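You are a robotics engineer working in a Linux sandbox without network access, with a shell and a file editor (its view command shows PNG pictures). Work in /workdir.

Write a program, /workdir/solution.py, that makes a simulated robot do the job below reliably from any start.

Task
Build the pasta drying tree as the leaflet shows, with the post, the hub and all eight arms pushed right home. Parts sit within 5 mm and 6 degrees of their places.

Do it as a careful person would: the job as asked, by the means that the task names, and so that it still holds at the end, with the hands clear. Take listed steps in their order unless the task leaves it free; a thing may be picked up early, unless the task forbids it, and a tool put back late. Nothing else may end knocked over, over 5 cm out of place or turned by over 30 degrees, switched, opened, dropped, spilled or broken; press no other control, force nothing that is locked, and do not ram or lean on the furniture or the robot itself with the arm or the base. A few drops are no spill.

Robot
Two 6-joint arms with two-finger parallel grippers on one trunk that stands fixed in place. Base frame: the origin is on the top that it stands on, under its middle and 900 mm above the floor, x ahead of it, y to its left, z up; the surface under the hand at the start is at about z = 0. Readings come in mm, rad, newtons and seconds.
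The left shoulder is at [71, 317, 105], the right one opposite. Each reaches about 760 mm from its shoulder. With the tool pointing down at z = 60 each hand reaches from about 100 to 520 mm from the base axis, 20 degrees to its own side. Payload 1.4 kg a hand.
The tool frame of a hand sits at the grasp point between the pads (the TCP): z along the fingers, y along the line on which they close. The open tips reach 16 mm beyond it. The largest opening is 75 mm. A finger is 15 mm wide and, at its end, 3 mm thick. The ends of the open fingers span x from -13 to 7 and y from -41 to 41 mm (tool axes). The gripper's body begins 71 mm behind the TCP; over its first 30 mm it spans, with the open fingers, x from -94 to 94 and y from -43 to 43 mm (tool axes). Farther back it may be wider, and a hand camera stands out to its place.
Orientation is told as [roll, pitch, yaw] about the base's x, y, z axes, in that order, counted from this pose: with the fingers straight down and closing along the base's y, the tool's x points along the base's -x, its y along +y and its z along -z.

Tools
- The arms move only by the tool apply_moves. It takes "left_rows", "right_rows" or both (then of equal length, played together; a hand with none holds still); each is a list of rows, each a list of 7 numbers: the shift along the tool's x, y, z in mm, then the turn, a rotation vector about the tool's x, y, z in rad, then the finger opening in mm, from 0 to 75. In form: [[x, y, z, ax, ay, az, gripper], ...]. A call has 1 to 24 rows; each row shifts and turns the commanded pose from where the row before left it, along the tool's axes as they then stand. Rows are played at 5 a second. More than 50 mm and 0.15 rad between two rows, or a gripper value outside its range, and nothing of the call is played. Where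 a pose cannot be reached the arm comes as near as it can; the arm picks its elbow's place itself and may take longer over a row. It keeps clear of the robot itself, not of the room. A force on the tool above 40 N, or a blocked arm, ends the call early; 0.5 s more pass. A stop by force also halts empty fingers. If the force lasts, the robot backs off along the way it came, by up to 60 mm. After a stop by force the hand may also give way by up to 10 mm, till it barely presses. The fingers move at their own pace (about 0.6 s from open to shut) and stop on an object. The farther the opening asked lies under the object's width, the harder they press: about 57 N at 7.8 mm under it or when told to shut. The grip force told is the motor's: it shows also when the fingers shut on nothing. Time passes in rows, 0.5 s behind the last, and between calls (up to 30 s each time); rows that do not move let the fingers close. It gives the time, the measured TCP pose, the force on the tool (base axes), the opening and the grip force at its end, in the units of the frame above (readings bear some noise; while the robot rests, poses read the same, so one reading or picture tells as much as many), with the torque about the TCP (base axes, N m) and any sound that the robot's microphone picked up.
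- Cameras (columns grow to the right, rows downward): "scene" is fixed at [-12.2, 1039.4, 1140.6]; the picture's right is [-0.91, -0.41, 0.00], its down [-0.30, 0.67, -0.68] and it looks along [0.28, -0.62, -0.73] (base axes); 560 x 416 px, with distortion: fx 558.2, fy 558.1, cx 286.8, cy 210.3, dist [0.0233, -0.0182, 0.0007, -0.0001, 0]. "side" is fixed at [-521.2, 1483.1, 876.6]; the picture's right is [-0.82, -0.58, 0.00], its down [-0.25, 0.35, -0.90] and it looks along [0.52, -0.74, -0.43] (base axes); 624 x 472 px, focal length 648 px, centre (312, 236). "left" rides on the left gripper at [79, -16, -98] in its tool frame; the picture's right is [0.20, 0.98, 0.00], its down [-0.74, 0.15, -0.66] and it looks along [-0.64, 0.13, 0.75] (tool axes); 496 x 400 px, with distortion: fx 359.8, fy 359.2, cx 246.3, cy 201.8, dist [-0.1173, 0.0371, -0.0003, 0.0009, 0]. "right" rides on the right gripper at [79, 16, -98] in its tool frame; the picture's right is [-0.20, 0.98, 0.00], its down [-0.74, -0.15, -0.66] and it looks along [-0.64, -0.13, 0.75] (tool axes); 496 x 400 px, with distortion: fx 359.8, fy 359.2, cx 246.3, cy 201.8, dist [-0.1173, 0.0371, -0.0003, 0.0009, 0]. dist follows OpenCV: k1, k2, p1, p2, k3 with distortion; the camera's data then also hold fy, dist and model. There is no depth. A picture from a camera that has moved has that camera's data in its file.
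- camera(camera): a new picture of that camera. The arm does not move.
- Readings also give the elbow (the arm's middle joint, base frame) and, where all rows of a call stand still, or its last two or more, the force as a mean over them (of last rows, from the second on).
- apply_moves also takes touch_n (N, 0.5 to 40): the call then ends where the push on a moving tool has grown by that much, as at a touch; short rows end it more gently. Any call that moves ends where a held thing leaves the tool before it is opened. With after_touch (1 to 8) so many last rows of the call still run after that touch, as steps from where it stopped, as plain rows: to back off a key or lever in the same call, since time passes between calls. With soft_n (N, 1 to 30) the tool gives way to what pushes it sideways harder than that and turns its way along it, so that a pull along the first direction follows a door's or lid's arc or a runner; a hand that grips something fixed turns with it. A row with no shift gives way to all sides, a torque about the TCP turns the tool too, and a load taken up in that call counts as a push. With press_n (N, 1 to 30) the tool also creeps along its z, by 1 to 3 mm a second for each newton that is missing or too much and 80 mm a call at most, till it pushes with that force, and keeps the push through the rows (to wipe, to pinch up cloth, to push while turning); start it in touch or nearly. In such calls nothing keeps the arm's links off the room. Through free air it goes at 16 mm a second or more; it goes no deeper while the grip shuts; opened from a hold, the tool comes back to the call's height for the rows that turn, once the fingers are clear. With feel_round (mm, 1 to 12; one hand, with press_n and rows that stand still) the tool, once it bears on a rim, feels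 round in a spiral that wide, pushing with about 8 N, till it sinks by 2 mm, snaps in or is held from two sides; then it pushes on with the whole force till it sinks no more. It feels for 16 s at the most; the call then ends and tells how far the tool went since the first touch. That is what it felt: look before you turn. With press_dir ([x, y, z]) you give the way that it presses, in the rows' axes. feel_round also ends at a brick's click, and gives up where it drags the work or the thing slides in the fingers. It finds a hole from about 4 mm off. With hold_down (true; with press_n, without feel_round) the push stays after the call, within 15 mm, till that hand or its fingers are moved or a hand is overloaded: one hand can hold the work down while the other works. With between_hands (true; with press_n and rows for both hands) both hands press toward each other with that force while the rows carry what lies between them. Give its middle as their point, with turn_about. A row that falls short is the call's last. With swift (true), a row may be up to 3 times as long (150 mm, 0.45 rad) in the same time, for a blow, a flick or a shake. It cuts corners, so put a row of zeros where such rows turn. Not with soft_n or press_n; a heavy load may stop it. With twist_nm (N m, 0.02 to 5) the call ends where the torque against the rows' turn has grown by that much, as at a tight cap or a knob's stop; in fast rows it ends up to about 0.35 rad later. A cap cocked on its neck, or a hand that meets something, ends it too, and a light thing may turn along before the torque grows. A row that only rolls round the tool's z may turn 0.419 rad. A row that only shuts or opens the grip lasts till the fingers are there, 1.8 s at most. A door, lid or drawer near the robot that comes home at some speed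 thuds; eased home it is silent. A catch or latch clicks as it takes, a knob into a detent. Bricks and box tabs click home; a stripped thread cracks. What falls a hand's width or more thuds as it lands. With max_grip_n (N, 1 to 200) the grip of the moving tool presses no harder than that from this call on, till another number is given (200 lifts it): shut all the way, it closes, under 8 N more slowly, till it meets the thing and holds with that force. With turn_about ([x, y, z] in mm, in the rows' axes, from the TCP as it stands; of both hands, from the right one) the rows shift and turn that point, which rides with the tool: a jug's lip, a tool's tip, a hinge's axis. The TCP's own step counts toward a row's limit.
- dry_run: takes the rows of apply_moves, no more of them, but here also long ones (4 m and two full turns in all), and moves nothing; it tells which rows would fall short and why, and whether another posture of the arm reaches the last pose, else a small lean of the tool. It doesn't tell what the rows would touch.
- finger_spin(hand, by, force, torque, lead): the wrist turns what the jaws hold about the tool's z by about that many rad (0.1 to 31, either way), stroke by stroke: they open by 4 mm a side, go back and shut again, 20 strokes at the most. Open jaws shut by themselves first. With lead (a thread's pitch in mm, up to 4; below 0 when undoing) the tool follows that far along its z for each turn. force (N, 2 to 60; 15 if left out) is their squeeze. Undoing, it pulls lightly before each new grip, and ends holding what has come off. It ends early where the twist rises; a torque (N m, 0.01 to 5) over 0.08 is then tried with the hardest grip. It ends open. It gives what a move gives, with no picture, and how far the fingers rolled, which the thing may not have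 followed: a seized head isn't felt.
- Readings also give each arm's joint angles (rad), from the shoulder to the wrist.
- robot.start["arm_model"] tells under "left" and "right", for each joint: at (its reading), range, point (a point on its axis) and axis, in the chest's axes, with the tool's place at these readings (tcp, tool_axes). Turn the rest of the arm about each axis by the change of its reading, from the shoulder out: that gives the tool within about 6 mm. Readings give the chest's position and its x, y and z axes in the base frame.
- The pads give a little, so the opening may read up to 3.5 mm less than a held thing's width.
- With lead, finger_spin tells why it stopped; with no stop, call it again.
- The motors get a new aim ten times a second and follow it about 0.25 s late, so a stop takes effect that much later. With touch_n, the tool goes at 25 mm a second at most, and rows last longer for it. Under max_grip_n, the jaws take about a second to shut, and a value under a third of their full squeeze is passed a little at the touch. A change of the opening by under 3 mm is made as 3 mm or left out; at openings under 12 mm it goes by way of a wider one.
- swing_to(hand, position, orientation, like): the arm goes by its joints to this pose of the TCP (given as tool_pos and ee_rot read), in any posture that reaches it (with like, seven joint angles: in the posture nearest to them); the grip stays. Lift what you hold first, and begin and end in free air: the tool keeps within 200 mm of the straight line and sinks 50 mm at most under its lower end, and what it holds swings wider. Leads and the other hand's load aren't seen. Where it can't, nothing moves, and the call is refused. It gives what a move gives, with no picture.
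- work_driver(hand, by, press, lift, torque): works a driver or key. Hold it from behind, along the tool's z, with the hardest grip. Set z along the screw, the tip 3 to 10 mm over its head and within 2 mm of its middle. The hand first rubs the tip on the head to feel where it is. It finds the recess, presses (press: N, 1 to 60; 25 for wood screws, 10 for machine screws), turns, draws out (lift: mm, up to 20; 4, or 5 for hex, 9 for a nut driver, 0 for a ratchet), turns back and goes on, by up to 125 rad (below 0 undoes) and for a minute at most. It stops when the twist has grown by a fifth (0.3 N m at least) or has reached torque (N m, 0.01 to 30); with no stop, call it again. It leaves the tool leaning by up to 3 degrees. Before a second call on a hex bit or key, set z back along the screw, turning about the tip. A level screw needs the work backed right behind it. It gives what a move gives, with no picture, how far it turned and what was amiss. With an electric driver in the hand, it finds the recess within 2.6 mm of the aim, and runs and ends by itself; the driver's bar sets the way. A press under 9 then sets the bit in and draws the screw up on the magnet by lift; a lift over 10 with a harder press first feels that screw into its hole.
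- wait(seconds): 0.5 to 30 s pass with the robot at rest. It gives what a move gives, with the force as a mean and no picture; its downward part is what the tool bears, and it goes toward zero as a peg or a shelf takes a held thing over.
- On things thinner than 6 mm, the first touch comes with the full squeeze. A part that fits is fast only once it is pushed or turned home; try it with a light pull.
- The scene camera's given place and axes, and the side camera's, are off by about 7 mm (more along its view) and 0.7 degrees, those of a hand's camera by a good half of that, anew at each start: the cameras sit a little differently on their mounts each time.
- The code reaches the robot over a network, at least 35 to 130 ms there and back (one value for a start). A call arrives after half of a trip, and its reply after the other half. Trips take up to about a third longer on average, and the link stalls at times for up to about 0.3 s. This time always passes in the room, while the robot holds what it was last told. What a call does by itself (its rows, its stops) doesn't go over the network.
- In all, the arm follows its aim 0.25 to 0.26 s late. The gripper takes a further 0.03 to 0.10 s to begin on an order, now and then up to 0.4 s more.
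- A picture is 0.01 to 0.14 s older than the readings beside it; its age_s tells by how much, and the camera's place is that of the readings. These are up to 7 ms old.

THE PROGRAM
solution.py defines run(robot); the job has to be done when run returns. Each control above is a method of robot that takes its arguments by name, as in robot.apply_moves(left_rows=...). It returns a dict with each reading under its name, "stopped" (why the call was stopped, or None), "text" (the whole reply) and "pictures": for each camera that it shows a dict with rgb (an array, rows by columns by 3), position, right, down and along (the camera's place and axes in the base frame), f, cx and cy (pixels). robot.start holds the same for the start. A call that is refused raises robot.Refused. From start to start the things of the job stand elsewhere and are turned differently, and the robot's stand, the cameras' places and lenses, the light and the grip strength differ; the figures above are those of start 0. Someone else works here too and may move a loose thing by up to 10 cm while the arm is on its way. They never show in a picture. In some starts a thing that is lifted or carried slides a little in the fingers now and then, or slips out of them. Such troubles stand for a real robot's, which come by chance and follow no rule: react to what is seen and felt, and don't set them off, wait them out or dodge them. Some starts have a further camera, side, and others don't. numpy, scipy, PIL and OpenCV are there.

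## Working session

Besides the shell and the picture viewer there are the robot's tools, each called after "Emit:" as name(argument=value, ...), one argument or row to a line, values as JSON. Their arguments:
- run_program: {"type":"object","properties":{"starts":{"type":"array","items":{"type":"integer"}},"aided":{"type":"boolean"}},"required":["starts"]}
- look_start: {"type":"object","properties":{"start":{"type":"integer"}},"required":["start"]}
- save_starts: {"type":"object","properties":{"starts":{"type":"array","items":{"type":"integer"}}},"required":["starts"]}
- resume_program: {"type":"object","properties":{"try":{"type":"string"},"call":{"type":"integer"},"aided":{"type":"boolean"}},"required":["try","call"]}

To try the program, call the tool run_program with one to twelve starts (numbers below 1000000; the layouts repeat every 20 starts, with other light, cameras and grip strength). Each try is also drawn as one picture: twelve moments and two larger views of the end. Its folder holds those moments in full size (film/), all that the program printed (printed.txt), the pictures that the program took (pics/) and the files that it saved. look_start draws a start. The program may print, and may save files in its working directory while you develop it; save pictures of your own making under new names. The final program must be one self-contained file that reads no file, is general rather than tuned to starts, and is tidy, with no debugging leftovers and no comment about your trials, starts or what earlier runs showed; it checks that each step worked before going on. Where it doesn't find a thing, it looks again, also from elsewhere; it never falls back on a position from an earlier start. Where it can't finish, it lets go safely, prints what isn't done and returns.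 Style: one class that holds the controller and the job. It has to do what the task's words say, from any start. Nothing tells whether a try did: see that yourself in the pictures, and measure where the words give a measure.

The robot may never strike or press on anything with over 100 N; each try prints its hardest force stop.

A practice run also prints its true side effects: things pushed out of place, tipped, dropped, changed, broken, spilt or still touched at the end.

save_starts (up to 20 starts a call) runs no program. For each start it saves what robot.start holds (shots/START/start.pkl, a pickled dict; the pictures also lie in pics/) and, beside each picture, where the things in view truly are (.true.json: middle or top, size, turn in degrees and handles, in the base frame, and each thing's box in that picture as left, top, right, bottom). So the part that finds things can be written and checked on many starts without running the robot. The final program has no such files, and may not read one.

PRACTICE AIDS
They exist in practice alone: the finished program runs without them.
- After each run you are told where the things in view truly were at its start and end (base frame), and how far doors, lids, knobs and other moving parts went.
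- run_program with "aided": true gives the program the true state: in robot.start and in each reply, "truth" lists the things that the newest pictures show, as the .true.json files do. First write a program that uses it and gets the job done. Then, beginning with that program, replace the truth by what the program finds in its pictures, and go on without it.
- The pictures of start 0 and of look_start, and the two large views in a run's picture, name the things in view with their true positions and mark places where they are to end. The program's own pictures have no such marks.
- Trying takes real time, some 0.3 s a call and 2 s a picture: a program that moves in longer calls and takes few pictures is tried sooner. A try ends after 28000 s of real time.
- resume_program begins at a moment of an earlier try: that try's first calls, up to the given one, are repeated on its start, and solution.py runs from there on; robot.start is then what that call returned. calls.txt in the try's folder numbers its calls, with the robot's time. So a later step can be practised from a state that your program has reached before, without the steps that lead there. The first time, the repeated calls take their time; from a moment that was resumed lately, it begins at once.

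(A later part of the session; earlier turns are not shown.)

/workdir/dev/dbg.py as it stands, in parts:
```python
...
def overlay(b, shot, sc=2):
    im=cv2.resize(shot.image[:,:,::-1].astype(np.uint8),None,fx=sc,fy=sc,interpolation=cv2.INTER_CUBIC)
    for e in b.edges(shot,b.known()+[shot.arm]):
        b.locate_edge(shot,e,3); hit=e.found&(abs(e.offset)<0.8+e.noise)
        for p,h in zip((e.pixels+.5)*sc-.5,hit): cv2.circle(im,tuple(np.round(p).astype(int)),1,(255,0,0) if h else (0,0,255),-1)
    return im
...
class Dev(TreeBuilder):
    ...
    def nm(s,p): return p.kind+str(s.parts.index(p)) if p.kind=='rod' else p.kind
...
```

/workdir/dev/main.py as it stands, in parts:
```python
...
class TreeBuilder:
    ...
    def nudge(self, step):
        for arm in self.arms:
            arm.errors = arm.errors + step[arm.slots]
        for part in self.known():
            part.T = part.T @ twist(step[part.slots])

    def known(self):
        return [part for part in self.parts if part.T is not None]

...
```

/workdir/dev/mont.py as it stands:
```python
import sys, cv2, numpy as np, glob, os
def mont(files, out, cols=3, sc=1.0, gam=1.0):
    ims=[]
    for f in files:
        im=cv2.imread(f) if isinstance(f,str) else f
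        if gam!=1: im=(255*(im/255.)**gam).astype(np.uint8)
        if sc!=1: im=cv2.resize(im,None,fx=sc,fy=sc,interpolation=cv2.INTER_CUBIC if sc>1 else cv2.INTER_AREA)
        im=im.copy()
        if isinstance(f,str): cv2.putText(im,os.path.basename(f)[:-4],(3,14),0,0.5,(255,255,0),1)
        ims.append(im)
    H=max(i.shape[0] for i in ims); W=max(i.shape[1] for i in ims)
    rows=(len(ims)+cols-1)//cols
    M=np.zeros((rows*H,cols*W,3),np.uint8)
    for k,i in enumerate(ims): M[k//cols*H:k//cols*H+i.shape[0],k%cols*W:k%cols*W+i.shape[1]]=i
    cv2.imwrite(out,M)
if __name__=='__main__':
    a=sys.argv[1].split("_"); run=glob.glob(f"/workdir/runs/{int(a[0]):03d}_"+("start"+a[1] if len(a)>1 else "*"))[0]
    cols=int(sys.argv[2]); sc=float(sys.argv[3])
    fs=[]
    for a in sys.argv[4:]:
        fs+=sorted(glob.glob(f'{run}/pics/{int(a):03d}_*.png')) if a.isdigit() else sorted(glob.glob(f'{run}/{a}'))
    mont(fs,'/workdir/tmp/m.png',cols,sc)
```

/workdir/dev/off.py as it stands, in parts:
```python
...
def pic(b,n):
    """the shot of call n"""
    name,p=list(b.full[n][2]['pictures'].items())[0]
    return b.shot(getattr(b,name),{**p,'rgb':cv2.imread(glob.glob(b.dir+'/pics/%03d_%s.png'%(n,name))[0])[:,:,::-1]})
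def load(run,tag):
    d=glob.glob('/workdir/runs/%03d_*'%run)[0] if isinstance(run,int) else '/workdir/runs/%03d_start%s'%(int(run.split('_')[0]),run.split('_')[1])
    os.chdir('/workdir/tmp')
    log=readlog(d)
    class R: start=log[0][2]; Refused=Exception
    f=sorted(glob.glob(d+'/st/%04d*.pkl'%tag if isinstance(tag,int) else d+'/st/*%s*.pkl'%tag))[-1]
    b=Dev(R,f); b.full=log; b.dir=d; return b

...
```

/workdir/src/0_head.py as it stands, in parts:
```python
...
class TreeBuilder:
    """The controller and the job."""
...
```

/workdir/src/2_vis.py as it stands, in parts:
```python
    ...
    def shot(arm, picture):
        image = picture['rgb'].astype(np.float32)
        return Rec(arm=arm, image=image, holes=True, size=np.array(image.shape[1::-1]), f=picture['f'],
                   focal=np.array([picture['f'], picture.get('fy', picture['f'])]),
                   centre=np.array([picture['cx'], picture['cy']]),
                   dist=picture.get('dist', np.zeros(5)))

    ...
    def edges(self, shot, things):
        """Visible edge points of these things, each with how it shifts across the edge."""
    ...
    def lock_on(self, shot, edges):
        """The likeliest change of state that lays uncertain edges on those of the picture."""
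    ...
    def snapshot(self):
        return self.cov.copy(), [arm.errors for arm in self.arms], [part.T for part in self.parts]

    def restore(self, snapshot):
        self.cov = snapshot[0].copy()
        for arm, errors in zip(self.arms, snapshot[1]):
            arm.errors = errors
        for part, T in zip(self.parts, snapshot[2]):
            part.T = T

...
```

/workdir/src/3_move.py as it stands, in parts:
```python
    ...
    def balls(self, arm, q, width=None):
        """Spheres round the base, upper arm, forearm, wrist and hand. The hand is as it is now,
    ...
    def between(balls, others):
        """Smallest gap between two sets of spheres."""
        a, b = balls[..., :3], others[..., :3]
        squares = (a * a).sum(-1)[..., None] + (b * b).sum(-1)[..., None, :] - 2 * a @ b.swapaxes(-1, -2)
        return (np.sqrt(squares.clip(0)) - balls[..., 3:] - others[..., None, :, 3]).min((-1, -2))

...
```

```bash
cd /workdir; cat > dev/an7.py <<'E'
from off import *
D,st=pickle.load(open('/workdir/tmp/dry.pkl','rb'))
b=TreeBuilder.__new__(TreeBuilder); b.__dict__.update(st)
Q=pickle.load(open('/workdir/tmp/dryq.pkl','rb'))
a=b.right; o=b.left; OB=b.balls(o,o.q); names='base upper fore wrist hand'.split()
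from collections import defaultdict
R=defaultdict(list); K=defaultdict(list)
for q,why,mode,k in Q['right']:
    if mode!='other' or k<12: continue
    AB=b.balls(a,q); G=np.array([[b.between(x,y) for y in OB] for x in AB[1:]])
    i,j=np.unravel_index(G.argmin(),G.shape)
    if why and 'other' in why: R[names[i+1],names[j]].append(G.min())
    elif not why: K[names[i+1],names[j]].append(G.min())
for k in R: print(k,'fail',np.sort(R[k]).round().astype(int)[::1+len(R[k])//15],'ok min',np.sort(K[k])[:6].round())
# mast: where do failing configurations sit
for name in Q:
  a=getattr(b,name)
  for q,why,mode,k in [x for x in Q[name] if x[1] and 'body' in x[1] and (x[2]=='mast')][:25]:
    allb=np.vstack(b.balls(a,q)[1:]); g=np.hypot((allb[:,0]-20).clip(0),allb[:,1])-50-allb[:,3]
    near=allb[abs(allb[:,1])-allb[:,3]<40]
    print(name,k,near[:,:3].min(0).round() if len(near) else None, near[:,:3].max(0).round() if len(near) else allb[g.argmin()].round())
E
cd dev; python an7.py
```

```text
('hand', 'upper') fail [-20  -2  -1   0   2   4   6   8  10  11  16  19  27  29] ok min [-3. -2. -2. -1. -1. -1.]
('hand', 'fore') fail [-4 10 13 17 21 23 26 28 31 33 35 39 43 53] ok min [-5. -2.  1.  2.  3.  4.]
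('hand', 'base') fail [-2 -1  2  4  5  8 10] ok min [2. 5. 5. 5. 6. 8.]
('wrist', 'fore') fail [16 17 18 21 23 24 27 27 28 31] ok min [19. 21. 21. 21. 21. 21.]
('wrist', 'upper') fail [30] ok min [19. 21. 26. 26. 26. 26.]
left 15 None [  8. 134. 284.  42.]
left 22 [ 76.  76. 175.] [ 76.  76. 175.]
left 15 [-29. -30. 156.] [ 88.  64. 258.]
left 14 [-44. -37. 207.] [ 57.  67. 312.]
left 12 [-56. -54. 193.] [106.  64. 339.]
left 16 [-124.   31.  530.] [ 22.  45. 615.]
left 12 [-81. -50. 178.] [ 81.  73. 330.]
left 12 [-58. -48. 106.] [ 83.  52. 343.]
left 14 [-120.  -38.  517.] [  6.  56. 662.]
left 12 [-53. -66. 148.] [ 72.  66. 357.]
left 13 [-81. -48. 352.] [ 88.  58. 459.]
left 13 [-54. -48. 134.] [ 50.  73. 320.]
left 13 [-112.  -52.  545.] [  1.  75. 695.]
left 15 [-108.  -33.  313.] [ 23.  57. 429.]
left 17 [-59.  21. 277.] [-37.  41. 286.]
left 14 [-97. -44. 249.] [ 51.  66. 424.]
left 15 [-32.  -1.  92.] [102.  58. 306.]
left 16 [ 38.  25. 136.] [ 62.  67. 229.]
left 14 [-100.  -50.  314.] [ 33.  73. 465.]
left 12 [-60. -73.  67.] [ 85.  52. 332.]
left 13 [-154.  -54.  444.] [-29.  65. 560.]
left 14 [-7.  7. 64.] [ 93.  70. 298.]
left 18 [-26.  29. 583.] [ -2.  47. 596.]
left 16 [-40.  -3. 145.] [ 84.  76. 335.]
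left 13 [-128.  -53.  407.] [ 11.  71. 563.]
right 13 [-54. -68. 263.] [106.  50. 379.]
right 14 [-40. -73. 139.] [119.  12. 362.]
right 15 [-95. -52. 587.] [ 21.  16. 731.]
right 13 [-80. -68. 140.] [ 70.  50. 302.]
right 13 [-153.  -61.  565.] [-32.  54. 670.]
right 13 [-121.  -63.  328.] [ 35.  54. 483.]
right 14 [-97. -68. 561.] [ 68.  44. 752.]
right 14 [  8. -65.  92.] [ 85.   3. 267.]
right 13 [-110.  -75.  348.] [ 45.  45. 492.]
right 14 [-43. -66. 180.] [ 62.  49. 379.]
right 16 [-17. -54. 111.] [ 76.  -4. 219.]
right 13 [-81. -61. 331.] [ 40.  54. 473.]
right 14 [-106.  -52.  356.] [ 10.  48. 471.]
right 20 [ 14. -82. 283.] [ 14. -82. 283.]
right 14 [-113.  -70.  527.] [ 60.  50. 691.]
```

```bash
cd /workdir; head -30 runs/029_start25/out.txt | cut -c1-220; python dev/mont.py 29_25 3 0.7 'ov/001[0-9]*.jpg'; ls runs/029_start25/st | head -20
```

```text
look 4 l rod3:new rod4:new rod5:new rod6:new   chi 0/3.2 2.7s
look 6 l hub:new rod5:6.1 rod6:5.4   chi 3/9.5 3.3s
look 8 l foot:new hub:3.0   chi 3/7.7 2.4s
look 11 l foot:2.7 post:new hub:3.1   chi 3/6.3 1.9s
look 14 r foot:42.1 post:44.3 hub:66.6 rod4:51.0 rod5:45.1 LOST ['rod3', 'rod6']  chi 22674/-98.4 7.5s
look 16 r foot:6.7 post:5.8 hub:8.2   chi 29/7.9 1.2s
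look 18 r post:14.6 rod3:new rod6:new   chi 4073/-423.0 2.0s
look 20 r rod6:8.4 rod7:new rod8:new   chi 3/4.2 1.5s
look 25 l foot:0.7 hub:16.7 rod4:1.3 rod5:1.5 rod9:new rod10:new   chi 1629/-6.6 2.2s
== mark 27 job t 86.8
job post 1 [350.47  63.98  17.47] place 0 left [  6.5   0.  -30. ] [-0.79  0.   -0.61] 0.79 17.2
look 31 l foot:2.4 post:6.1 hub:3.6 rod3:5.7 rod6:10.2   chi 63/13.5 0.7s
look 33 l post:1.7 rod3:2.2 rod6:2.4 LOST ['foot']  chi 8/6.1 2.0s
look 38 l post:0.8 rod3:0.6 rod6:0.6   chi 1/6.2 1.0s
   ! 41 None {'right hand out of reach, approached as far as the arm can': 'row 8 (row 8: the arm would meet the other arm; short by 8.0 mm and 0.017 rad)'}
Setback: the move was stopped: out of reach.
== mark 42 job t 126.3
look 44 r foot:new post:5.8 hub:9.3   chi 49/6.2 1.9s
   seat room 20.434467055365854
look 49 l foot:3.3 post:0.2 hub:5.3 rod3:5.6   chi 51/9.2 0.8s
look 52 r foot:1.4 post:6.9 hub:2.1 rod4:2.2 rod9:2.8   chi 87/12.6 1.2s
   sight [ 0.89  0.39 -0.22] 1 0.68 [ 2.82 -1.07 96.68]
look 55 r foot:1.4 post:6.6 hub:1.9 rod4:2.3 rod9:2.9   chi 77/10.2 1.1s
   sight [-0.25  0.84 -0.49] 2 0.42 [ 0.96 -1.59 97.1 ]
look 58 r foot:0.3 post:3.4 hub:0.4 rod4:0.5 rod9:0.6   chi 36/6.8 0.9s
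look 59 l foot:1.6 post:1.2 hub:2.1   chi 18/5.4 0.8s
   ready [-0.27  0.47 22.83]
         [('post', [328.0, 224.0, 171.0], 1.0, 1), ('foot', [325.0, 220.0, 21.0], -90.0, 0)]
   lag [ 1.29 -2.52  9.95] [-0.63 -1.48 10.44] True True
         [('post', [323.0, 221.0, 154.0], 2.0, 1), ('foot', [325.0, 222.0, 21.0], -90.0, 0)]
0003.pkl
0005.pkl
0007.pkl
0010.pkl
0013.pkl
0015.pkl
0017.pkl
0019.pkl
0024.pkl
0027job.pkl
0030.pkl
0032.pkl
0037.pkl
0042job.pkl
0043.pkl
0048.pkl
0051.pkl
0054.pkl
0057.pkl
0058.pkl
```

View /workdir/tmp/m.png

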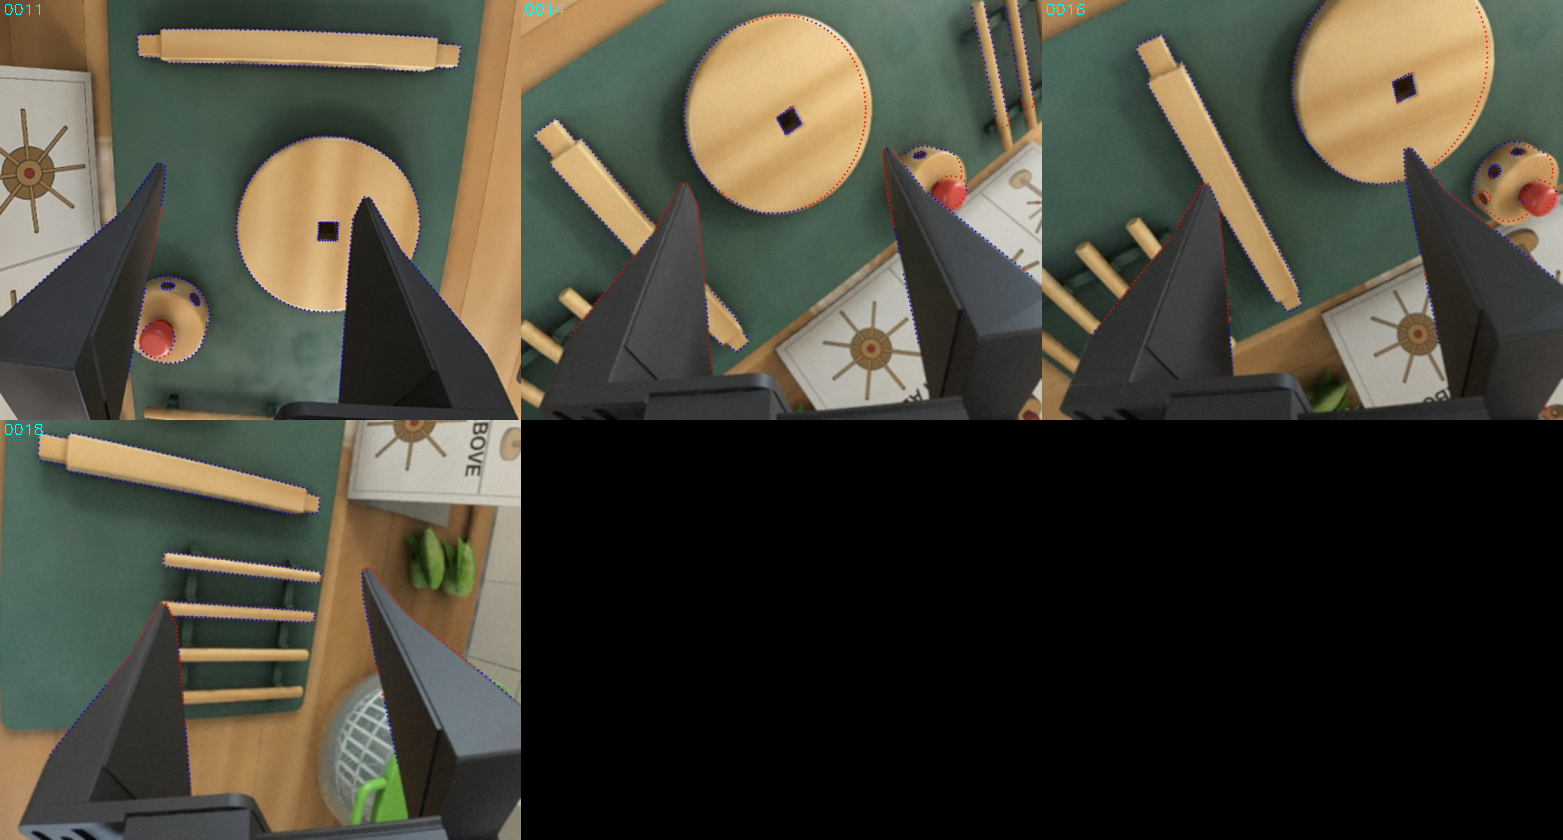

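```bash
cd /workdir; cat > dev/an8.py <<'E'
from off import *
b=load('29_25',13); s=pic(b,14); a=b.right
print(a.errors[30:]*np.r_[1,1,1,57.3,57.3,57.3,1,1,1,57.3,57.3,57.3,1], np.sqrt(np.diag(b.cov))[a.slots[30:]]*np.r_[1,1,1,57.3,57.3,57.3,1,1,1,57.3,57.3,57.3,1])
ims=[overlay(b,s,1.2)]
snap=b.snapshot()
E=b.edges(s,b.known()); J=np.vstack([e.J for e in E]); print('sd px',np.sqrt(np.einsum('ij,jk,ik->i',J,b.cov,J)).max())
st=b.lock_on(s,E); b.nudge(st); ims.append(overlay(b,s,1.2)); b.restore(snap)
seen,ref=b.fit(s,b.known()); print([b.nm(p) for p in seen],[b.nm(p) for p in ref]); ims.append(overlay(b,s,1.2))
cv2.imwrite('/workdir/tmp/m.png',np.hstack(ims))
E
cd dev; python an8.py
```

```text
Traceback (most recent call last):
  File "/workdir/dev/an8.py", line 2, in <module>
    b=load('29_25',13); s=pic(b,14); a=b.right
                          ~~~^^^^^^
  File "/workdir/dev/off.py", line 13, in pic
    return b.shot(getattr(b,name),{**p,'rgb':cv2.imread(glob.glob(b.dir+'/pics/%03d_%s.png'%(n,name))[0])[:,:,::-1]})
                                                        ~~~~~~~~~~~~~~~~~~~~~~~~~~~~~~~~~~~~~~~~~~~~~^^^
IndexError: list index out of range
```

View /workdir/tmp/m.png

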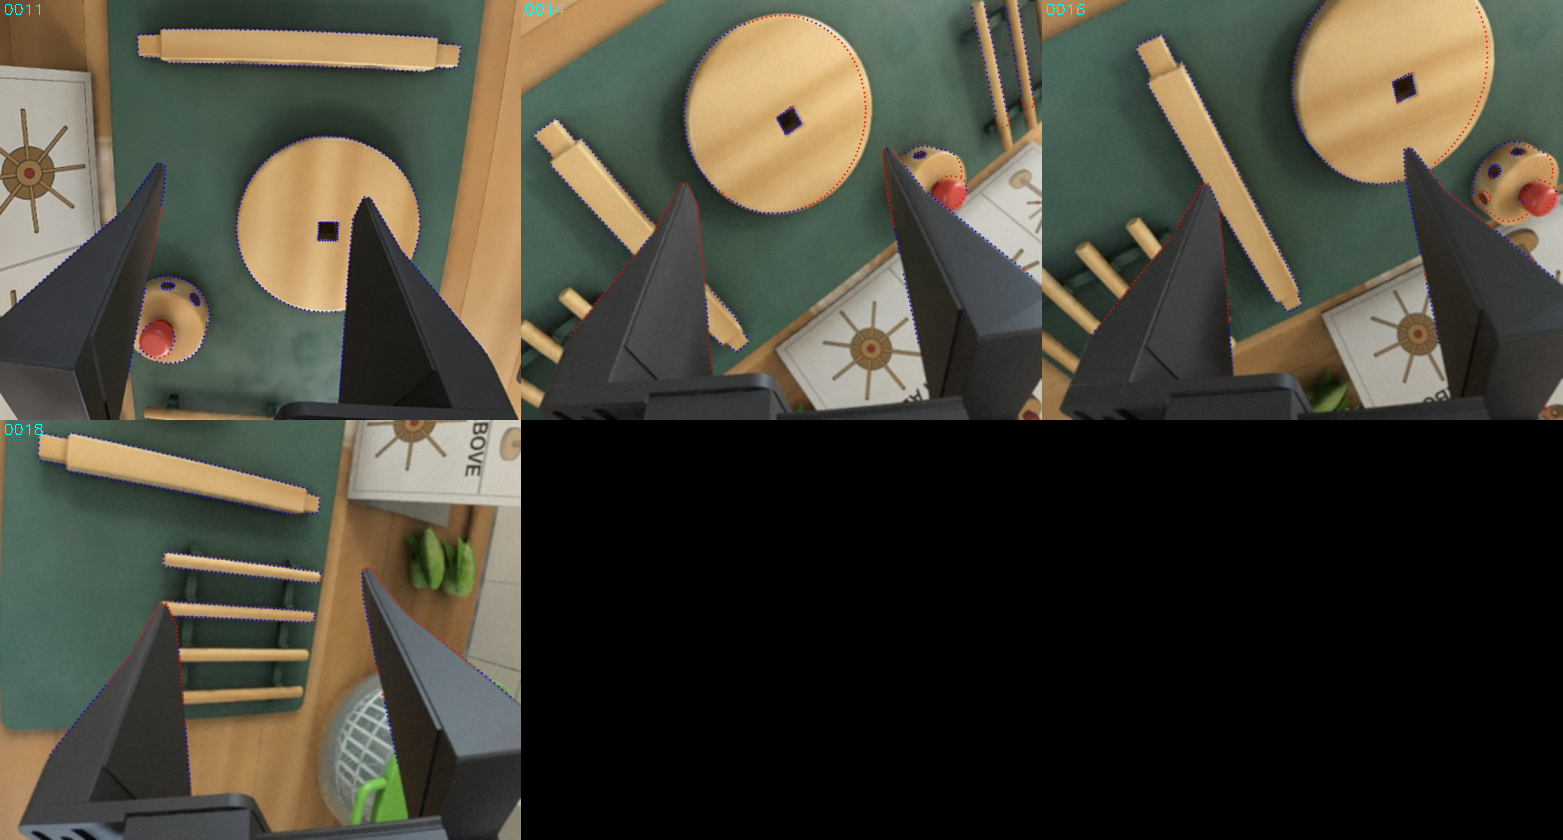

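```bash
cd /workdir; ls runs/029_start25/ runs/029_start25/pics | head -40; ls runs/029_start25/pics | wc -l; ls runs/029_start8/pics | wc -l; du -sh runs; df -h /workdir | tail -1
```

```text
runs/029_start25/:
calls.txt
film
film.png
log.pkl
out.txt
ov
pics
printed.txt
solution.py
st

runs/029_start25/pics:
000_left.json
000_left.png
000_right.json
000_right.png
000_scene.json
000_scene.png
000_side.json
000_side.png
005_left.json
005_left.png
008_left.json
008_left.png
011_left.json
011_left.png
015_left.json
015_left.png
020_right.json
020_right.png
023_right.json
023_right.png
025_right.json
025_right.png
028_right.json
028_right.png
035_left.json
035_left.png
043_left.json
564
330
1.8G	runs
/dev/vda        252G  3.4G   78G   5% /
```

```bash
cd /workdir; head -12 runs/029_start25/calls.txt | cut -c1-150; python - <<'E'
import re
s=open('dev/off.py').read()
s=s.replace("""    return b.shot(getattr(b,name),{**p,'rgb':cv2.imread(glob.glob(b.dir+'/pics/%03d_%s.png'%(n,name))[0])[:,:,::-1]})""",
"""    k=sum(1 for x in b.full[1:n] if x[0]=='camera')
    fs=sorted((f for f in glob.glob(b.dir+'/pics/*.png') if int(os.path.basename(f).split('_')[0])>0),key=lambda f:int(os.path.basename(f).split('_')[0]))
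    assert name in fs[k]
    return b.shot(getattr(b,name),{**p,'rgb':cv2.imread(fs[k])[:,:,::-1]})""")
open('dev/off.py','w').write(s)
E
cd dev; python an8.py
```

```text
1 1.9 s apply_moves
2 3.1 s apply_moves
3 7.7 s apply_moves
4 7.7 s camera
5 13.0 s apply_moves
6 13.1 s camera
7 19.0 s apply_moves
8 19.0 s camera
9 27.4 s apply_moves
10 29.0 s apply_moves
11 29.0 s camera
12 35.8 s apply_moves
[ 0.    0.    0.    0.    0.    0.   -1.62 -2.04 -7.65 -0.07 -0.06  0.09  0.  ] [8.   8.   8.   0.6  0.6  0.6  0.54 0.33 0.27 0.15 0.2  0.09 0.2 ]
sd px 33.062836419765276
['foot', 'rod4', 'rod5'] ['rod6', 'rod3', 'post', 'hub']
```

View /workdir/tmp/m.png

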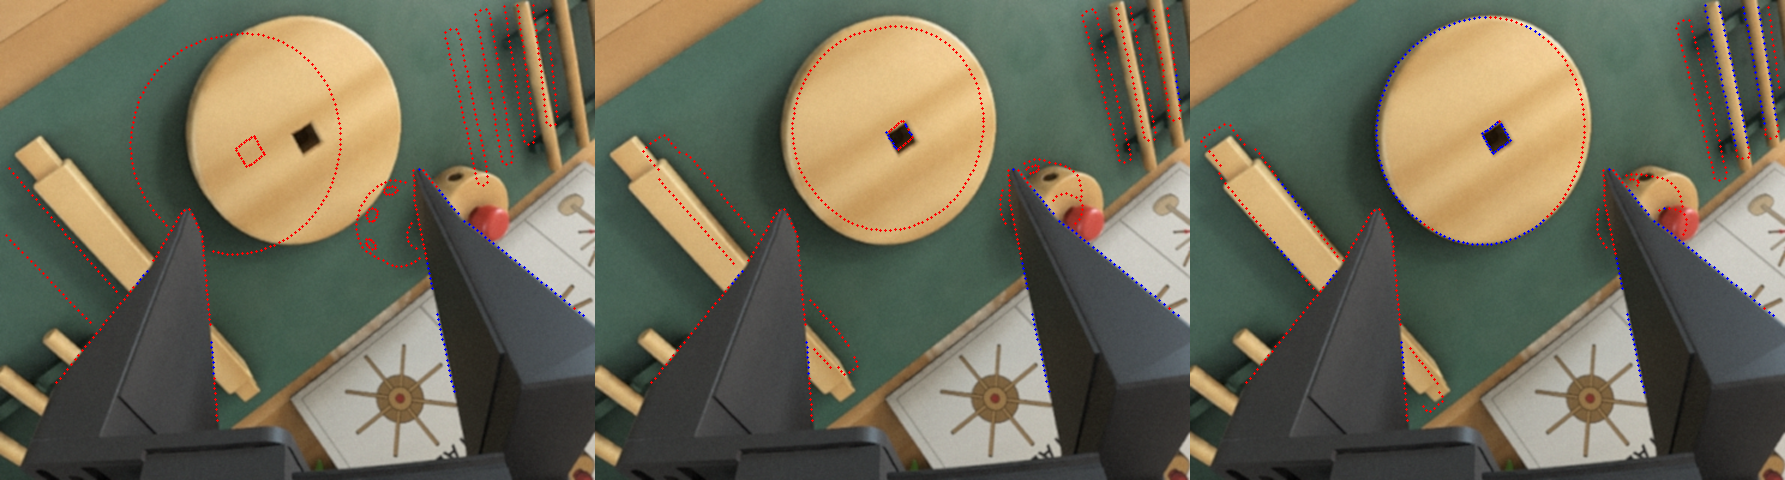

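```bash
cd /workdir; for s in 8 22 29 30; do echo "== $s"; grep -c ^look runs/029_start$s/out.txt; grep -o 'chi [0-9]*/' runs/029_start$s/out.txt | tr -dc '0-9\n' | python -c "
import sys,numpy as np
v=np.array([int(x) for x in sys.stdin]); print(np.percentile(v,[50,75,90,95]),np.sort(v)[-10:])"; grep -E "LOST|ABSENT|TRUE|Setback|chi [0-9]{3,}|chi [6-9][0-9]/|job again" runs/029_start$s/out.txt | cut -c1-200; done
```

```text
== 8
139
[5.00000e+00 5.35000e+01 9.86700e+03 9.76161e+04] [    40744     42283     91986    148287    204830    216959    346057
    517961 332964435 471455949]
   TRUE new place drying tree foot [349.0, 207.0, 21.0] -87.0 0
look 66 r foot:7.8 hub:3.6 rod3:4.1 rod7:1.9 rod8:2.0  ABSENT ['post'] chi 49/-76.4 5.6s
look 68 l foot:4.1 post:2.9 hub:5.6 rod7:1.8   chi 2038/-2435.4 2.0s
look 156 r foot:0.8 post:0.7 hub:0.6 rod7:1.9   chi 15287/10.5 0.9s
look 159 l post:0.8 hub:0.6 rod7:1.3 rod8:2.1 rod9:2.4 rod10:3.1   chi 694/9.1 0.7s
look 162 r post:0.3 hub:0.4 rod7:1.7   chi 470/6.8 0.6s
look 183 l post:1.8 hub:2.3 rod7:2.8   chi 471455949/-1214979813192.5 1.8s
look 205 l foot:0.5 post:0.3 hub:0.2 rod8:0.8  ABSENT ['rod7'] chi 95/7.8 4.5s
look 209 r foot:0.5 post:0.8 hub:0.9 rod8:2.6 rod9:0.8 rod10:0.9   chi 777/10.5 1.0s
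look 211 l post:1.9 hub:2.2 rod7:4.0 rod8:2.3   chi 23708/7.1 0.9s
look 225 l post:0.0 hub:0.1 rod5:0.4 rod7:0.4 rod9:0.3 rod10:0.3   chi 213/8.7 0.8s
look 246 r post:1.2 hub:1.4 rod5:1.1 rod7:1.2   chi 216959/8.9 0.9s
look 249 l post:3.4 hub:3.9 rod5:2.5 rod8:4.6   chi 162/6.3 0.7s
job again rod 4 left 50.66036603376882
look 275 r foot:0.9 post:1.0 hub:1.1 rod5:1.5 rod8:1.3   chi 91986/10.5 1.0s
look 278 l post:0.1 hub:0.2 rod5:1.6 rod8:0.4   chi 16625/7.7 0.9s
look 294 l foot:1.4 hub:1.6 rod6:0.4 rod8:1.8   chi 80/6.6 0.8s
look 297 r hub:2.6 rod6:5.1   chi 64/5.8 0.8s
look 316 r post:0.5 hub:0.3 rod4:0.7 rod6:2.2 rod7:1.3  ABSENT ['rod5'] chi 517961/10.0 4.9s
look 329 r   ABSENT ['rod9'] chi 0/0.0 1.2s
look 334 l post:0.9 hub:1.1 rod7:2.1 rod8:1.0 rod9:2.4   chi 38893/10.0 0.8s
look 337 l hub:1.0 rod5:1.6 rod7:0.9 rod8:0.9   chi 1007/5.7 0.7s
look 339 l hub:0.3 rod7:0.5 rod8:0.5 rod9:0.7   chi 309/6.5 0.6s
look 362 l hub:0.4 rod7:0.9 rod9:1.1   chi 148287/7.1 0.7s
look 365 r foot:0.8 hub:0.7 rod6:0.8 rod7:1.2 rod8:1.0 rod9:1.5   chi 1229/10.6 0.9s
look 368 l foot:1.4 post:0.8 hub:0.3 rod8:0.5   chi 204/6.1 0.9s
look 370 r hub:0.7 rod7:0.8 rod8:0.5 rod9:1.5   chi 363/7.7 0.8s
look 388 r foot:2.1 post:1.6 hub:1.4 rod3:2.5 rod4:3.0 rod5:1.8 rod6:2.7 rod7:1.2 rod8:1.0 rod9:1.1   chi 471/12.0 1.0s
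look 390 r hub:1.6 rod6:1.4 rod8:1.3 rod9:1.6  ABSENT ['rod5'] chi 87/4.8 4.5s
look 393 r post:2.1 hub:2.3 rod3:2.5 rod5:1.8 rod6:2.3 rod7:2.3 rod8:2.2 rod9:2.1   chi 1206/9.7 0.8s
look 409 r post:0.8 hub:1.2 rod3:1.7 rod5:1.6 rod6:2.0 rod7:0.8 rod8:1.5   chi 42283/10.2 0.7s
look 412 l post:1.1 hub:0.6 rod5:1.3 rod7:0.7   chi 835/4.9 0.8s
look 415 r hub:0.6 rod3:1.1 rod5:1.2 rod6:0.7   chi 332964435/-1411270904995.4 2.5s
look 434 l hub:1.1 rod5:0.8 rod6:0.9 rod10:1.7  ABSENT ['post'] chi 6/6.6 4.2s
look 458 l foot:1.0 hub:1.3 rod6:0.8 rod8:1.5 rod10:0.8   chi 8512/9.5 0.9s
look 477 l foot:0.6 post:0.8 hub:1.0 rod3:2.0 rod4:0.6 rod5:1.2 rod6:1.0 rod10:0.9   chi 346057/-48736114992.3 2.8s
look 500 r foot:0.2 post:0.8 rod3:1.6 rod4:2.4 rod5:1.6 rod6:1.5 rod10:1.8   chi 204830/12.3 0.9s
look 505 l foot:1.1 hub:1.1 rod3:1.2 rod4:1.2 rod5:1.0 rod6:1.0 rod7:1.2 rod8:1.2 rod9:1.7 rod10:3.5   chi 40744/-48738006025.0 2.9s
look 519 l foot:1.5 hub:2.0 rod3:2.0 rod4:1.7 rod5:1.9 rod7:3.0   chi 106/-897.5 2.5s
look 529 l post:1.1 hub:0.9 rod3:1.0 rod4:0.8 rod7:1.0 rod9:0.8 rod10:0.9  ABSENT ['rod8'] chi 2/7.1 5.4s
== 22
131
[7.0000e+00 2.8000e+01 3.4730e+03 3.1827e+04] [    13770     20378     30853     32801     81832    168986   1004689
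   6175866 440428000 574524814]
look 41 r foot:2.0 post:3.5 hub:2.6 rod6:4.3   chi 2850/-841.0 2.1s
   TRUE new place drying tree foot [363.0, 195.0, 21.0] -95.0 0
Setback: the move was stopped: out of reach.
look 99 r post:8.4 hub:1.9   chi 4453/-1135.9 1.9s
look 108 r post:10.4 hub:0.8   chi 519/-44.9 1.9s
look 111 r post:12.5 hub:1.0   chi 107/-203.8 1.9s
look 114 r hub:1.5  ABSENT ['post'] chi 2/2.9 2.3s
look 171 l hub:0.6 rod7:0.4 rod8:1.1 rod9:0.4 rod10:0.4   chi 168986/8.5 0.8s
look 175 r foot:1.4 post:1.5 hub:1.7 rod7:0.6 rod8:1.4 rod9:0.6 rod10:0.6   chi 30853/10.4 0.9s
look 192 l foot:1.7 hub:0.6 rod7:1.2   chi 701/8.2 0.8s
look 211 l post:0.7 hub:1.0 rod7:2.3 rod9:0.1   chi 1004689/10.4 0.8s
look 215 r foot:3.8 post:3.2 hub:2.6 rod7:1.1 rod8:1.4   chi 32801/9.2 1.0s
look 229 l foot:2.6 post:1.9 hub:1.3 rod3:0.4 rod8:1.4   chi 100/9.8 1.0s
look 232 r hub:1.4 rod3:2.1 rod4:2.9 rod5:3.1 rod6:2.6  ABSENT ['post'] chi 24/7.7 2.7s
look 251 r foot:1.7 post:1.6 hub:1.6 rod3:0.7 rod4:1.6 rod6:1.5 rod7:1.6 rod8:2.0   chi 2222/11.1 0.9s
look 254 l post:1.5 hub:1.3 rod3:1.1 rod7:2.4 rod9:2.4 rod10:2.5   chi 190/7.3 0.9s
look 271 r foot:0.7 post:0.7 hub:0.8 rod3:0.7 rod4:1.2 rod5:1.0 rod6:1.0 rod7:0.7 rod8:0.6   chi 661/10.8 1.0s
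look 274 r post:1.5 hub:1.3 rod3:1.6 rod5:2.0 rod7:0.7   chi 440428000/-7578046295578.2 3.5s
look 294 r post:1.1 hub:1.6 rod3:1.9 rod5:2.4   chi 13770/8.4 0.7s
look 297 l hub:0.7 rod3:0.9 rod5:1.1 rod7:2.7 rod8:0.8   chi 2715/9.7 0.7s
look 316 r hub:0.5 rod3:0.7 rod5:0.6 rod6:0.6 rod7:0.5 rod8:0.5   chi 3473/10.0 0.8s
look 333 r foot:0.3 hub:0.7 rod3:2.3 rod4:0.2 rod5:2.0 rod6:2.0 rod7:1.6 rod8:1.6   chi 1207/11.8 0.9s
look 337 l foot:1.1 hub:1.1 rod4:1.7 rod5:1.4 rod7:1.1   chi 81832/8.1 0.8s
look 339 r foot:0.5 post:0.5 hub:0.4 rod3:0.4 rod5:2.4 rod6:0.6 rod7:0.7   chi 574524814/-7293213946666.8 4.3s
look 381 l foot:0.5 hub:0.2 rod3:0.6 rod6:0.8 rod7:1.1 rod8:1.1 rod9:1.0 rod10:0.3   chi 1998/11.0 1.0s
look 384 r hub:1.2 rod3:1.1 rod4:1.8 rod6:1.3 rod7:1.4 rod8:1.0 rod9:2.1   chi 887/9.8 0.8s
look 401 l post:2.2 hub:1.9 rod9:2.1 rod10:1.7   chi 591/6.3 0.8s
look 418 l foot:0.4 hub:0.7 rod3:0.8 rod5:0.8 rod6:1.0 rod7:1.1 rod8:1.3 rod9:1.4 rod10:1.1   chi 20378/10.1 1.0s
look 421 r post:2.1 hub:2.0 rod3:2.0 rod6:4.3 rod7:2.6 rod8:1.2 rod9:1.9 rod10:1.9   chi 6175866/-97462964323.9 2.4s
look 441 r hub:1.9 rod3:1.7 rod4:2.3 rod5:1.4 rod7:1.8  ABSENT ['rod10'] chi 8/9.6 3.8s
look 460 r post:0.6 hub:1.0 rod4:1.0 rod5:1.0 rod7:0.7   chi 12653/9.9 1.1s
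look 463 l hub:0.7 rod4:0.5 rod5:0.6 rod7:0.8 rod8:0.9   chi 5068/9.3 1.1s
look 473 r post:0.7 hub:0.6 rod3:0.8 rod5:0.5 rod6:0.6 rod7:0.5 rod8:0.5 rod9:0.4 rod10:2.2   chi 82/10.3 0.9s
look 477 l foot:0.7 hub:0.2 rod4:0.3 rod5:0.4 rod7:0.4 rod8:0.4   chi 2569/8.2 1.0s
look 486 r foot:3.1 post:2.5 hub:2.2 rod3:1.0 rod4:2.4 rod6:2.4 rod8:1.8 rod10:3.5   chi 82/10.1 1.2s
== 29
156
[4.000000e+00 1.300000e+01 1.290500e+03 5.871275e+04] [     39429      53655      73886     202794     631752    1614301
    1762687  233175255 1305871800 2284153771]
look 31 r foot:1.0 rod6:0.9 LOST ['post']  chi 1/7.0 1.7s
   TRUE new place drying tree post [358.0, 100.0, 20.0] -90.0 90
Setback: the post has been moved.
look 44 r post:1.2 rod6:1.1 rod7:1.0 LOST ['foot']  chi 4/5.4 1.9s
   TRUE new place drying tree foot [251.0, 297.0, 21.0] -96.0 0
look 58 l foot:37.9 post:1.3 hub:2.8   chi 39429/-13.3 2.0s
Setback: the foot has been moved.
   TRUE new place drying tree foot [353.0, 205.0, 21.0] -94.0 0
look 141 l hub:1.6 rod3:1.8 rod4:1.9 LOST ['rod5']  chi 3/4.8 2.3s
look 143 l hub:0.9 rod3:0.9 LOST ['rod4']  chi 3/4.4 2.3s
look 203 l post:1.7 hub:1.6 rod7:2.3 rod8:2.5 rod9:2.5  ABSENT ['rod6'] chi 7/7.5 1.7s
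look 206 r foot:1.1 post:0.8 hub:0.6 rod3:1.5 rod6:1.2 LOST ['rod5']  chi 2/9.7 2.6s
look 213 l post:0.6 hub:0.6 rod7:0.9 rod8:0.9 rod9:1.0  ABSENT ['rod6'] chi 4/4.9 2.7s
Setback: the rod or its place has shifted.
look 222 r foot:0.9 hub:0.7 rod3:1.1 LOST ['rod4'] ABSENT ['rod6'] chi 2/5.3 6.6s
look 232 l post:0.2 hub:0.1 rod7:0.4 rod8:0.5 rod9:0.5  ABSENT ['rod6'] chi 1/4.0 2.5s
Setback: the rod or its place has shifted.
look 241 r foot:0.5 hub:0.3 rod6:0.5 LOST ['rod3']  chi 2/7.0 2.4s
look 244 r foot:1.7 post:1.4 hub:1.2 rod6:1.0 rod10:2.1   chi 181/-202.7 2.4s
look 259 r foot:0.4 post:0.3 hub:0.6 rod6:1.1 rod10:0.5   chi 631752/10.6 1.6s
look 262 l post:0.7 hub:0.8 rod6:3.3   chi 2284153771/-1216030490444.6 1.7s
look 293 l foot:0.1 hub:0.0 rod7:0.3 LOST ['rod8']  chi 1/4.4 2.8s
look 310 l foot:0.4 hub:0.9 rod7:1.4   chi 21212/7.2 1.6s
look 313 r post:1.9 hub:1.7 rod6:1.8  ABSENT ['rod7'] chi 5/4.9 3.9s
look 315 l post:1.4 hub:1.2 rod7:1.2   chi 15947/7.6 0.9s
look 327 l rod3:1.2 rod4:1.2 rod5:1.1 LOST ['rod10']  chi 9/5.9 2.2s
look 332 l rod5:0.5  ABSENT ['rod3'] chi 1/2.2 1.9s
look 340 r foot:1.7 post:1.6 hub:1.5 rod3:1.7 rod5:2.2 rod7:1.3  ABSENT ['rod6'] chi 9/6.6 4.7s
look 344 r foot:0.2 post:0.2 hub:0.2 rod3:0.2 rod7:0.1  ABSENT ['rod6'] chi 2/5.0 5.2s
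look 357 r foot:0.6 post:1.0 hub:1.6 rod3:1.2 rod4:1.1 rod5:0.9 rod7:2.1   chi 202794/10.7 2.1s
look 382 r foot:2.3 hub:2.1 rod7:1.7 rod10:1.9   chi 639/9.5 0.9s
look 403 r foot:1.2 hub:1.3 rod7:0.7 rod10:1.5   chi 53655/10.0 0.8s
look 407 l hub:0.8 rod3:0.9 rod10:2.1   chi 73886/7.0 0.7s
look 409 r hub:1.4 rod10:1.5   chi 540/5.7 0.8s
look 423 r foot:1.2 post:1.3 rod3:1.2 rod4:2.2 rod5:2.0 rod6:1.3 rod7:1.4 rod8:0.0  ABSENT ['hub'] chi 7308/9.7 4.5s
look 425 l hub:0.7 rod3:0.9 rod7:0.7 rod8:0.6   chi 1846/7.3 0.9s
look 427 l foot:1.8 post:1.4 hub:1.1 rod3:1.1 rod4:1.7 rod5:1.6 rod6:1.1 rod7:1.2 rod8:1.1 rod10:0.9   chi 229/9.6 1.0s
look 430 l foot:1.2 post:1.0 hub:0.7 rod3:0.5 rod4:1.4 rod5:1.3 rod6:0.7 rod7:0.8 rod8:0.5 rod10:1.0   chi 108/7.6 1.0s
look 431 r foot:0.8 post:0.8 rod3:0.7 rod4:1.6 rod5:1.4 rod6:1.0 rod7:0.6 rod8:0.5  ABSENT ['hub'] chi 6/7.2 3.9s
look 447 l foot:1.0 post:0.6 hub:0.9 rod3:1.2 rod4:0.9 rod5:0.9 rod6:1.5 rod7:0.9 rod8:1.5 rod10:2.2   chi 1305871800/-1359932944128.4 2.8s
look 492 r foot:1.2 hub:1.3 rod3:2.1 rod5:2.0 rod7:0.3 rod10:2.3  ABSENT ['rod6'] chi 1762687/10.2 4.8s
look 497 r post:0.6 hub:0.6 rod3:0.7 rod5:0.5 rod7:0.7 rod8:0.9 rod10:0.7   chi 308/8.2 0.9s
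look 525 r foot:0.4 post:0.4 rod4:1.2 rod5:1.4 rod6:1.6 rod7:0.9 rod9:0.3 rod10:1.4   chi 233175255/-280534660300.9 3.6s
look 543 l foot:0.4 hub:0.4 rod4:0.1 rod5:2.7 rod6:4.0 rod7:0.5 rod8:1.3 rod9:0.8 rod10:0.5   chi 86/15.7 0.9s
look 546 r post:0.8 hub:0.7 rod7:1.2 rod8:0.6 rod9:1.4 rod10:0.7   chi 8695/11.6 0.8s
look 561 l foot:1.0 post:0.9 hub:0.8 rod3:0.5 rod4:0.1 rod5:1.0 rod6:1.0 rod10:1.0  ABSENT ['rod8'] chi 3/13.7 5.6s
look 565 r foot:1.6 post:1.8 hub:2.1 rod3:3.2 rod4:1.5 rod5:2.2 rod8:2.6 rod9:2.6  ABSENT ['rod6'] chi 1614301/-280721733417.2 9.7s
look 586 r foot:0.6 hub:0.9 rod3:0.6 rod4:1.4 rod5:1.2 rod6:0.7 rod7:1.5 rod9:1.7  ABSENT ['rod10'] chi 16180/11.3 5.9s
look 589 l hub:1.0 rod3:0.7 rod4:0.4 rod5:1.1 rod6:4.8 rod10:1.5   chi 735/10.0 1.0s
look 594 r post:1.8 hub:1.7 rod3:2.5 rod7:1.7 rod8:1.7   chi 75/10.3 1.0s
look 597 l foot:2.5 hub:2.0 rod3:1.3 rod4:1.2 rod7:2.3 rod8:1.9 rod9:3.3   chi 150/8.5 0.9s
look 599 r foot:1.8 post:1.3 hub:0.9 rod3:1.3 rod4:1.0 rod5:0.8 rod7:1.1 rod8:1.5  ABSENT ['rod6'] chi 8/9.5 6.0s
look 609 r post:0.7 hub:0.8 rod4:0.6  ABSENT ['rod3', 'rod5', 'rod6', 'rod7', 'rod8', 'rod9'] chi 1/5.0 19.4s
look 611 l post:0.4 hub:0.4 rod4:0.9 rod5:0.7 rod6:0.6   chi 71/8.9 0.9s
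== 30
149
[5.00000e+00 1.51000e+02 1.08980e+04 2.25332e+05] [    168618     176804     257684     475483     512964     657098
     817507    1369752  117912254 1478955915]
Setback: the move was stopped: stopped in row 5 (left hand): the held thing left the tool; the commanded pose is now the measured one.
   TRUE new place drying tree foot [361.0, 185.0, 21.0] -89.0 0
look 101 l foot:5.4 hub:1.6 rod3:2.1 rod5:2.0 rod7:2.2  ABSENT ['post'] chi 22/10.3 2.9s
look 107 l foot:0.7 hub:0.6 rod7:0.5  ABSENT ['post'] chi 4/5.3 2.6s
look 111 l foot:1.3 hub:1.7 rod3:1.6 rod5:1.5 rod7:1.6  ABSENT ['post'] chi 2/6.6 3.1s
look 142 r foot:0.6 post:0.5 hub:0.8 rod3:0.8 rod4:2.1 rod5:0.8 rod6:0.8   chi 537/-1577.7 2.2s
look 193 r post:0.9 hub:1.4 rod3:0.3 rod4:0.4 rod5:1.8 rod6:0.3   chi 168618/10.1 0.9s
look 197 l foot:1.4 post:1.2 hub:1.2 rod3:2.0 rod4:2.0 rod5:1.3 rod6:2.0   chi 4068/9.8 0.9s
look 234 r hub:1.3 rod3:1.7 rod5:0.6   chi 817507/8.0 0.7s
look 247 r foot:0.4 post:0.5 rod6:1.1 rod8:0.8   chi 151/10.1 1.0s
look 251 l post:2.6 hub:2.3 rod3:1.3 rod7:3.2 rod8:2.5 rod9:3.4 rod10:3.6   chi 25994/8.7 1.0s
look 254 l hub:0.3 rod3:0.7 rod8:1.7   chi 2212/6.4 0.8s
look 257 l hub:0.1 rod3:0.1 rod8:0.3   chi 1320/5.2 0.8s
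look 271 l hub:0.5 rod3:0.6 rod8:1.3   chi 176804/7.2 0.7s
look 275 r foot:2.0 hub:1.2 rod8:1.6   chi 126573/7.9 0.9s
Setback: the move was stopped: out of reach.
Setback: the move was stopped: out of reach.
Setback: the move was stopped: out of reach.
Setback: the move was stopped: out of reach.
Setback: the move was stopped: out of reach.
Setback: the move was stopped: out of reach.
Setback: the move was stopped: out of reach.
look 304 r post:1.6 rod5:2.0 rod6:1.6 rod10:0.2   chi 9563/8.0 1.0s
look 307 l foot:0.7 hub:0.7 rod10:2.0   chi 7684/7.5 0.9s
look 310 l foot:1.0 hub:0.2 rod5:2.0 rod8:0.5 rod10:0.8   chi 4769/9.0 0.9s
look 329 l foot:0.3 hub:1.6 rod5:1.5 rod8:2.6 rod10:2.0   chi 657098/9.6 0.9s
look 332 r hub:0.8 rod10:1.4   chi 3863/6.5 0.8s
job again rod 2 right 25.813119140878385
look 337 r post:0.4 hub:0.2 rod5:0.4 rod8:0.5 rod10:0.4   chi 1430/6.4 0.8s
look 347 l post:0.5 hub:1.0 rod5:0.6 rod7:0.8 rod8:0.6 rod9:0.8 rod10:0.9   chi 1478955915/-1310683147015.1 2.1s
look 356 l hub:0.7 rod4:0.1 rod6:0.1 rod8:0.7 rod10:2.1   chi 1369752/10.2 0.9s
look 359 r post:0.5 hub:0.5 rod5:0.8 rod8:0.2 rod10:1.6   chi 16238/8.6 0.8s
look 362 l post:1.1 hub:0.8 rod3:0.8 rod5:0.9 rod7:1.7 rod9:1.8 rod10:0.7   chi 207/11.5 0.9s
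job again rod 2 right 25.101408579624856
look 384 l foot:0.6 post:0.4 hub:0.4 rod3:0.6 rod5:0.5 rod7:0.2 rod9:0.3 rod10:1.4   chi 475483/12.7 1.1s
look 387 r foot:1.4 hub:0.8 rod5:0.9 rod6:1.5 rod10:1.2   chi 762/8.5 1.0s
look 407 l hub:1.0 rod3:0.4 rod7:1.0 rod8:0.9 rod9:1.4 rod10:1.5   chi 4137/7.9 0.8s
look 413 l hub:0.1 rod3:0.2 rod7:2.1 rod8:0.1 rod9:0.3 rod10:0.1   chi 166/6.0 0.9s
look 432 l hub:0.5 rod3:2.3 rod7:1.4 rod8:2.7 rod9:0.3 rod10:3.3   chi 257684/9.8 0.9s
look 435 r foot:1.9 hub:2.0 rod3:1.7 rod4:2.7 rod7:2.1 rod10:2.7   chi 1416/10.2 1.0s
look 450 l foot:1.1 hub:0.8 rod3:0.5 rod5:0.9 rod6:0.5 rod9:1.3 rod10:1.1  ABSENT ['post'] chi 3/9.2 5.2s
look 455 r hub:1.1 rod3:0.6  ABSENT ['post'] chi 3/4.5 4.3s
look 462 l foot:1.8 hub:2.4 rod3:2.2 rod5:2.8 rod6:0.1 rod9:1.9 rod10:2.7  ABSENT ['post'] chi 211/-69.0 7.5s
look 475 r foot:1.2 hub:1.1 rod3:0.6 rod4:0.6 rod5:0.9 rod6:0.7 rod7:1.7 rod8:1.4 rod10:1.8   chi 749/10.9 1.0s
look 478 l foot:2.8 hub:2.7 rod3:2.3 rod5:2.5 rod6:3.0 rod8:2.9  ABSENT ['post'] chi 119/6.9 5.7s
look 480 r post:0.6 hub:0.9 rod3:0.9 rod5:1.2 rod6:1.1 rod7:0.5 rod8:0.8 rod10:1.0   chi 395/9.2 0.8s
look 518 l foot:0.7 hub:1.8 rod3:1.8 rod5:1.4 rod6:1.7 rod7:2.3 rod8:1.9 rod9:1.5   chi 94089/9.8 0.8s
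look 537 r foot:1.3 post:0.9 hub:0.7 rod3:1.4 rod4:2.1 rod5:0.7 rod7:1.3 rod10:1.4  ABSENT ['rod6'] chi 116240/10.6 5.6s
look 540 r post:1.6 hub:1.8 rod3:1.8 rod4:2.0 rod5:2.1 rod7:1.6 rod9:1.5 rod10:1.9   chi 883/9.6 0.9s
look 560 r post:1.6 hub:1.9 rod4:1.6 rod5:2.1 rod7:1.9 rod8:1.8 rod9:1.7 rod10:2.0   chi 512964/10.8 1.0s
look 563 l hub:1.1 rod4:1.9 rod5:1.1 rod8:1.2 rod10:1.5   chi 609/7.5 1.0s
look 566 r post:1.2 hub:0.9 rod3:0.3 rod4:1.0 rod5:2.2 rod7:1.2 rod8:1.1 rod9:1.1 rod10:0.5   chi 3952/11.9 0.9s
look 568 l foot:0.6 post:0.6 hub:0.6 rod3:0.7 rod4:0.6 rod5:0.6 rod6:0.3 rod7:0.9 rod8:0.9 rod9:0.7 rod10:0.8   chi 112/9.0 0.9s
look 571 r post:1.2 rod3:1.3 rod4:1.2 rod5:1.2 rod6:1.9 rod7:1.2 rod8:1.2 rod9:1.7 rod10:1.2  ABSENT ['hub'] chi 370/8.1 4.7s
look 573 l hub:1.0 rod4:0.9 rod5:3.4 rod6:1.8 rod7:0.7 rod8:1.0 rod9:1.2  ABSENT ['post'] chi 117912254/-1412637316603.0 6.5s
look 576 r hub:1.5 rod3:1.2 rod6:2.6 rod7:1.5 rod8:1.1 rod9:0.8  ABSENT ['post'] chi 5/9.3 4.8s
look 578 l foot:0.8 hub:0.7 rod5:0.7 rod7:0.7 rod8:0.8 rod9:0.5 rod10:0.8  ABSENT ['rod4'] chi 4/9.9 5.4s
look 580 r foot:0.9 post:0.7 hub:0.6 rod3:0.7 rod4:0.6 rod6:0.5 rod8:0.5 rod9:0.6  ABSENT ['rod5'] chi 3/9.5 5.9s
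look 589 l post:1.0 hub:0.7 rod7:1.1 rod8:0.7 rod10:0.7  ABSENT ['rod5'] chi 3/5.9 5.2s
look 594 l post:0.8 hub:1.0 rod3:0.8 rod4:1.3 rod5:1.0 rod6:6.8   chi 153/-1141.8 2.3s
```

```bash
cd /workdir; python - <<'E'
import cv2,numpy as np
L=[(29,141),(29,143),(29,203),(29,206),(29,222),(29,232),(29,241),(29,609),(29,423),(8,66),(30,107),(30,573)]
ims=[]
for s,n in L:
    im=cv2.imread(f'runs/029_start{s}/ov/{n:04d}.jpg'); im=cv2.resize(im,None,fx=.66,fy=.66,interpolation=cv2.INTER_AREA); cv2.putText(im,f'{s}:{n}',(3,14),0,.5,(255,255,0)); ims.append(im)
cv2.imwrite('tmp/m.png',np.vstack([np.hstack(ims[k:k+4]) for k in range(0,12,4)]))
E
```

```text
(no output)
```

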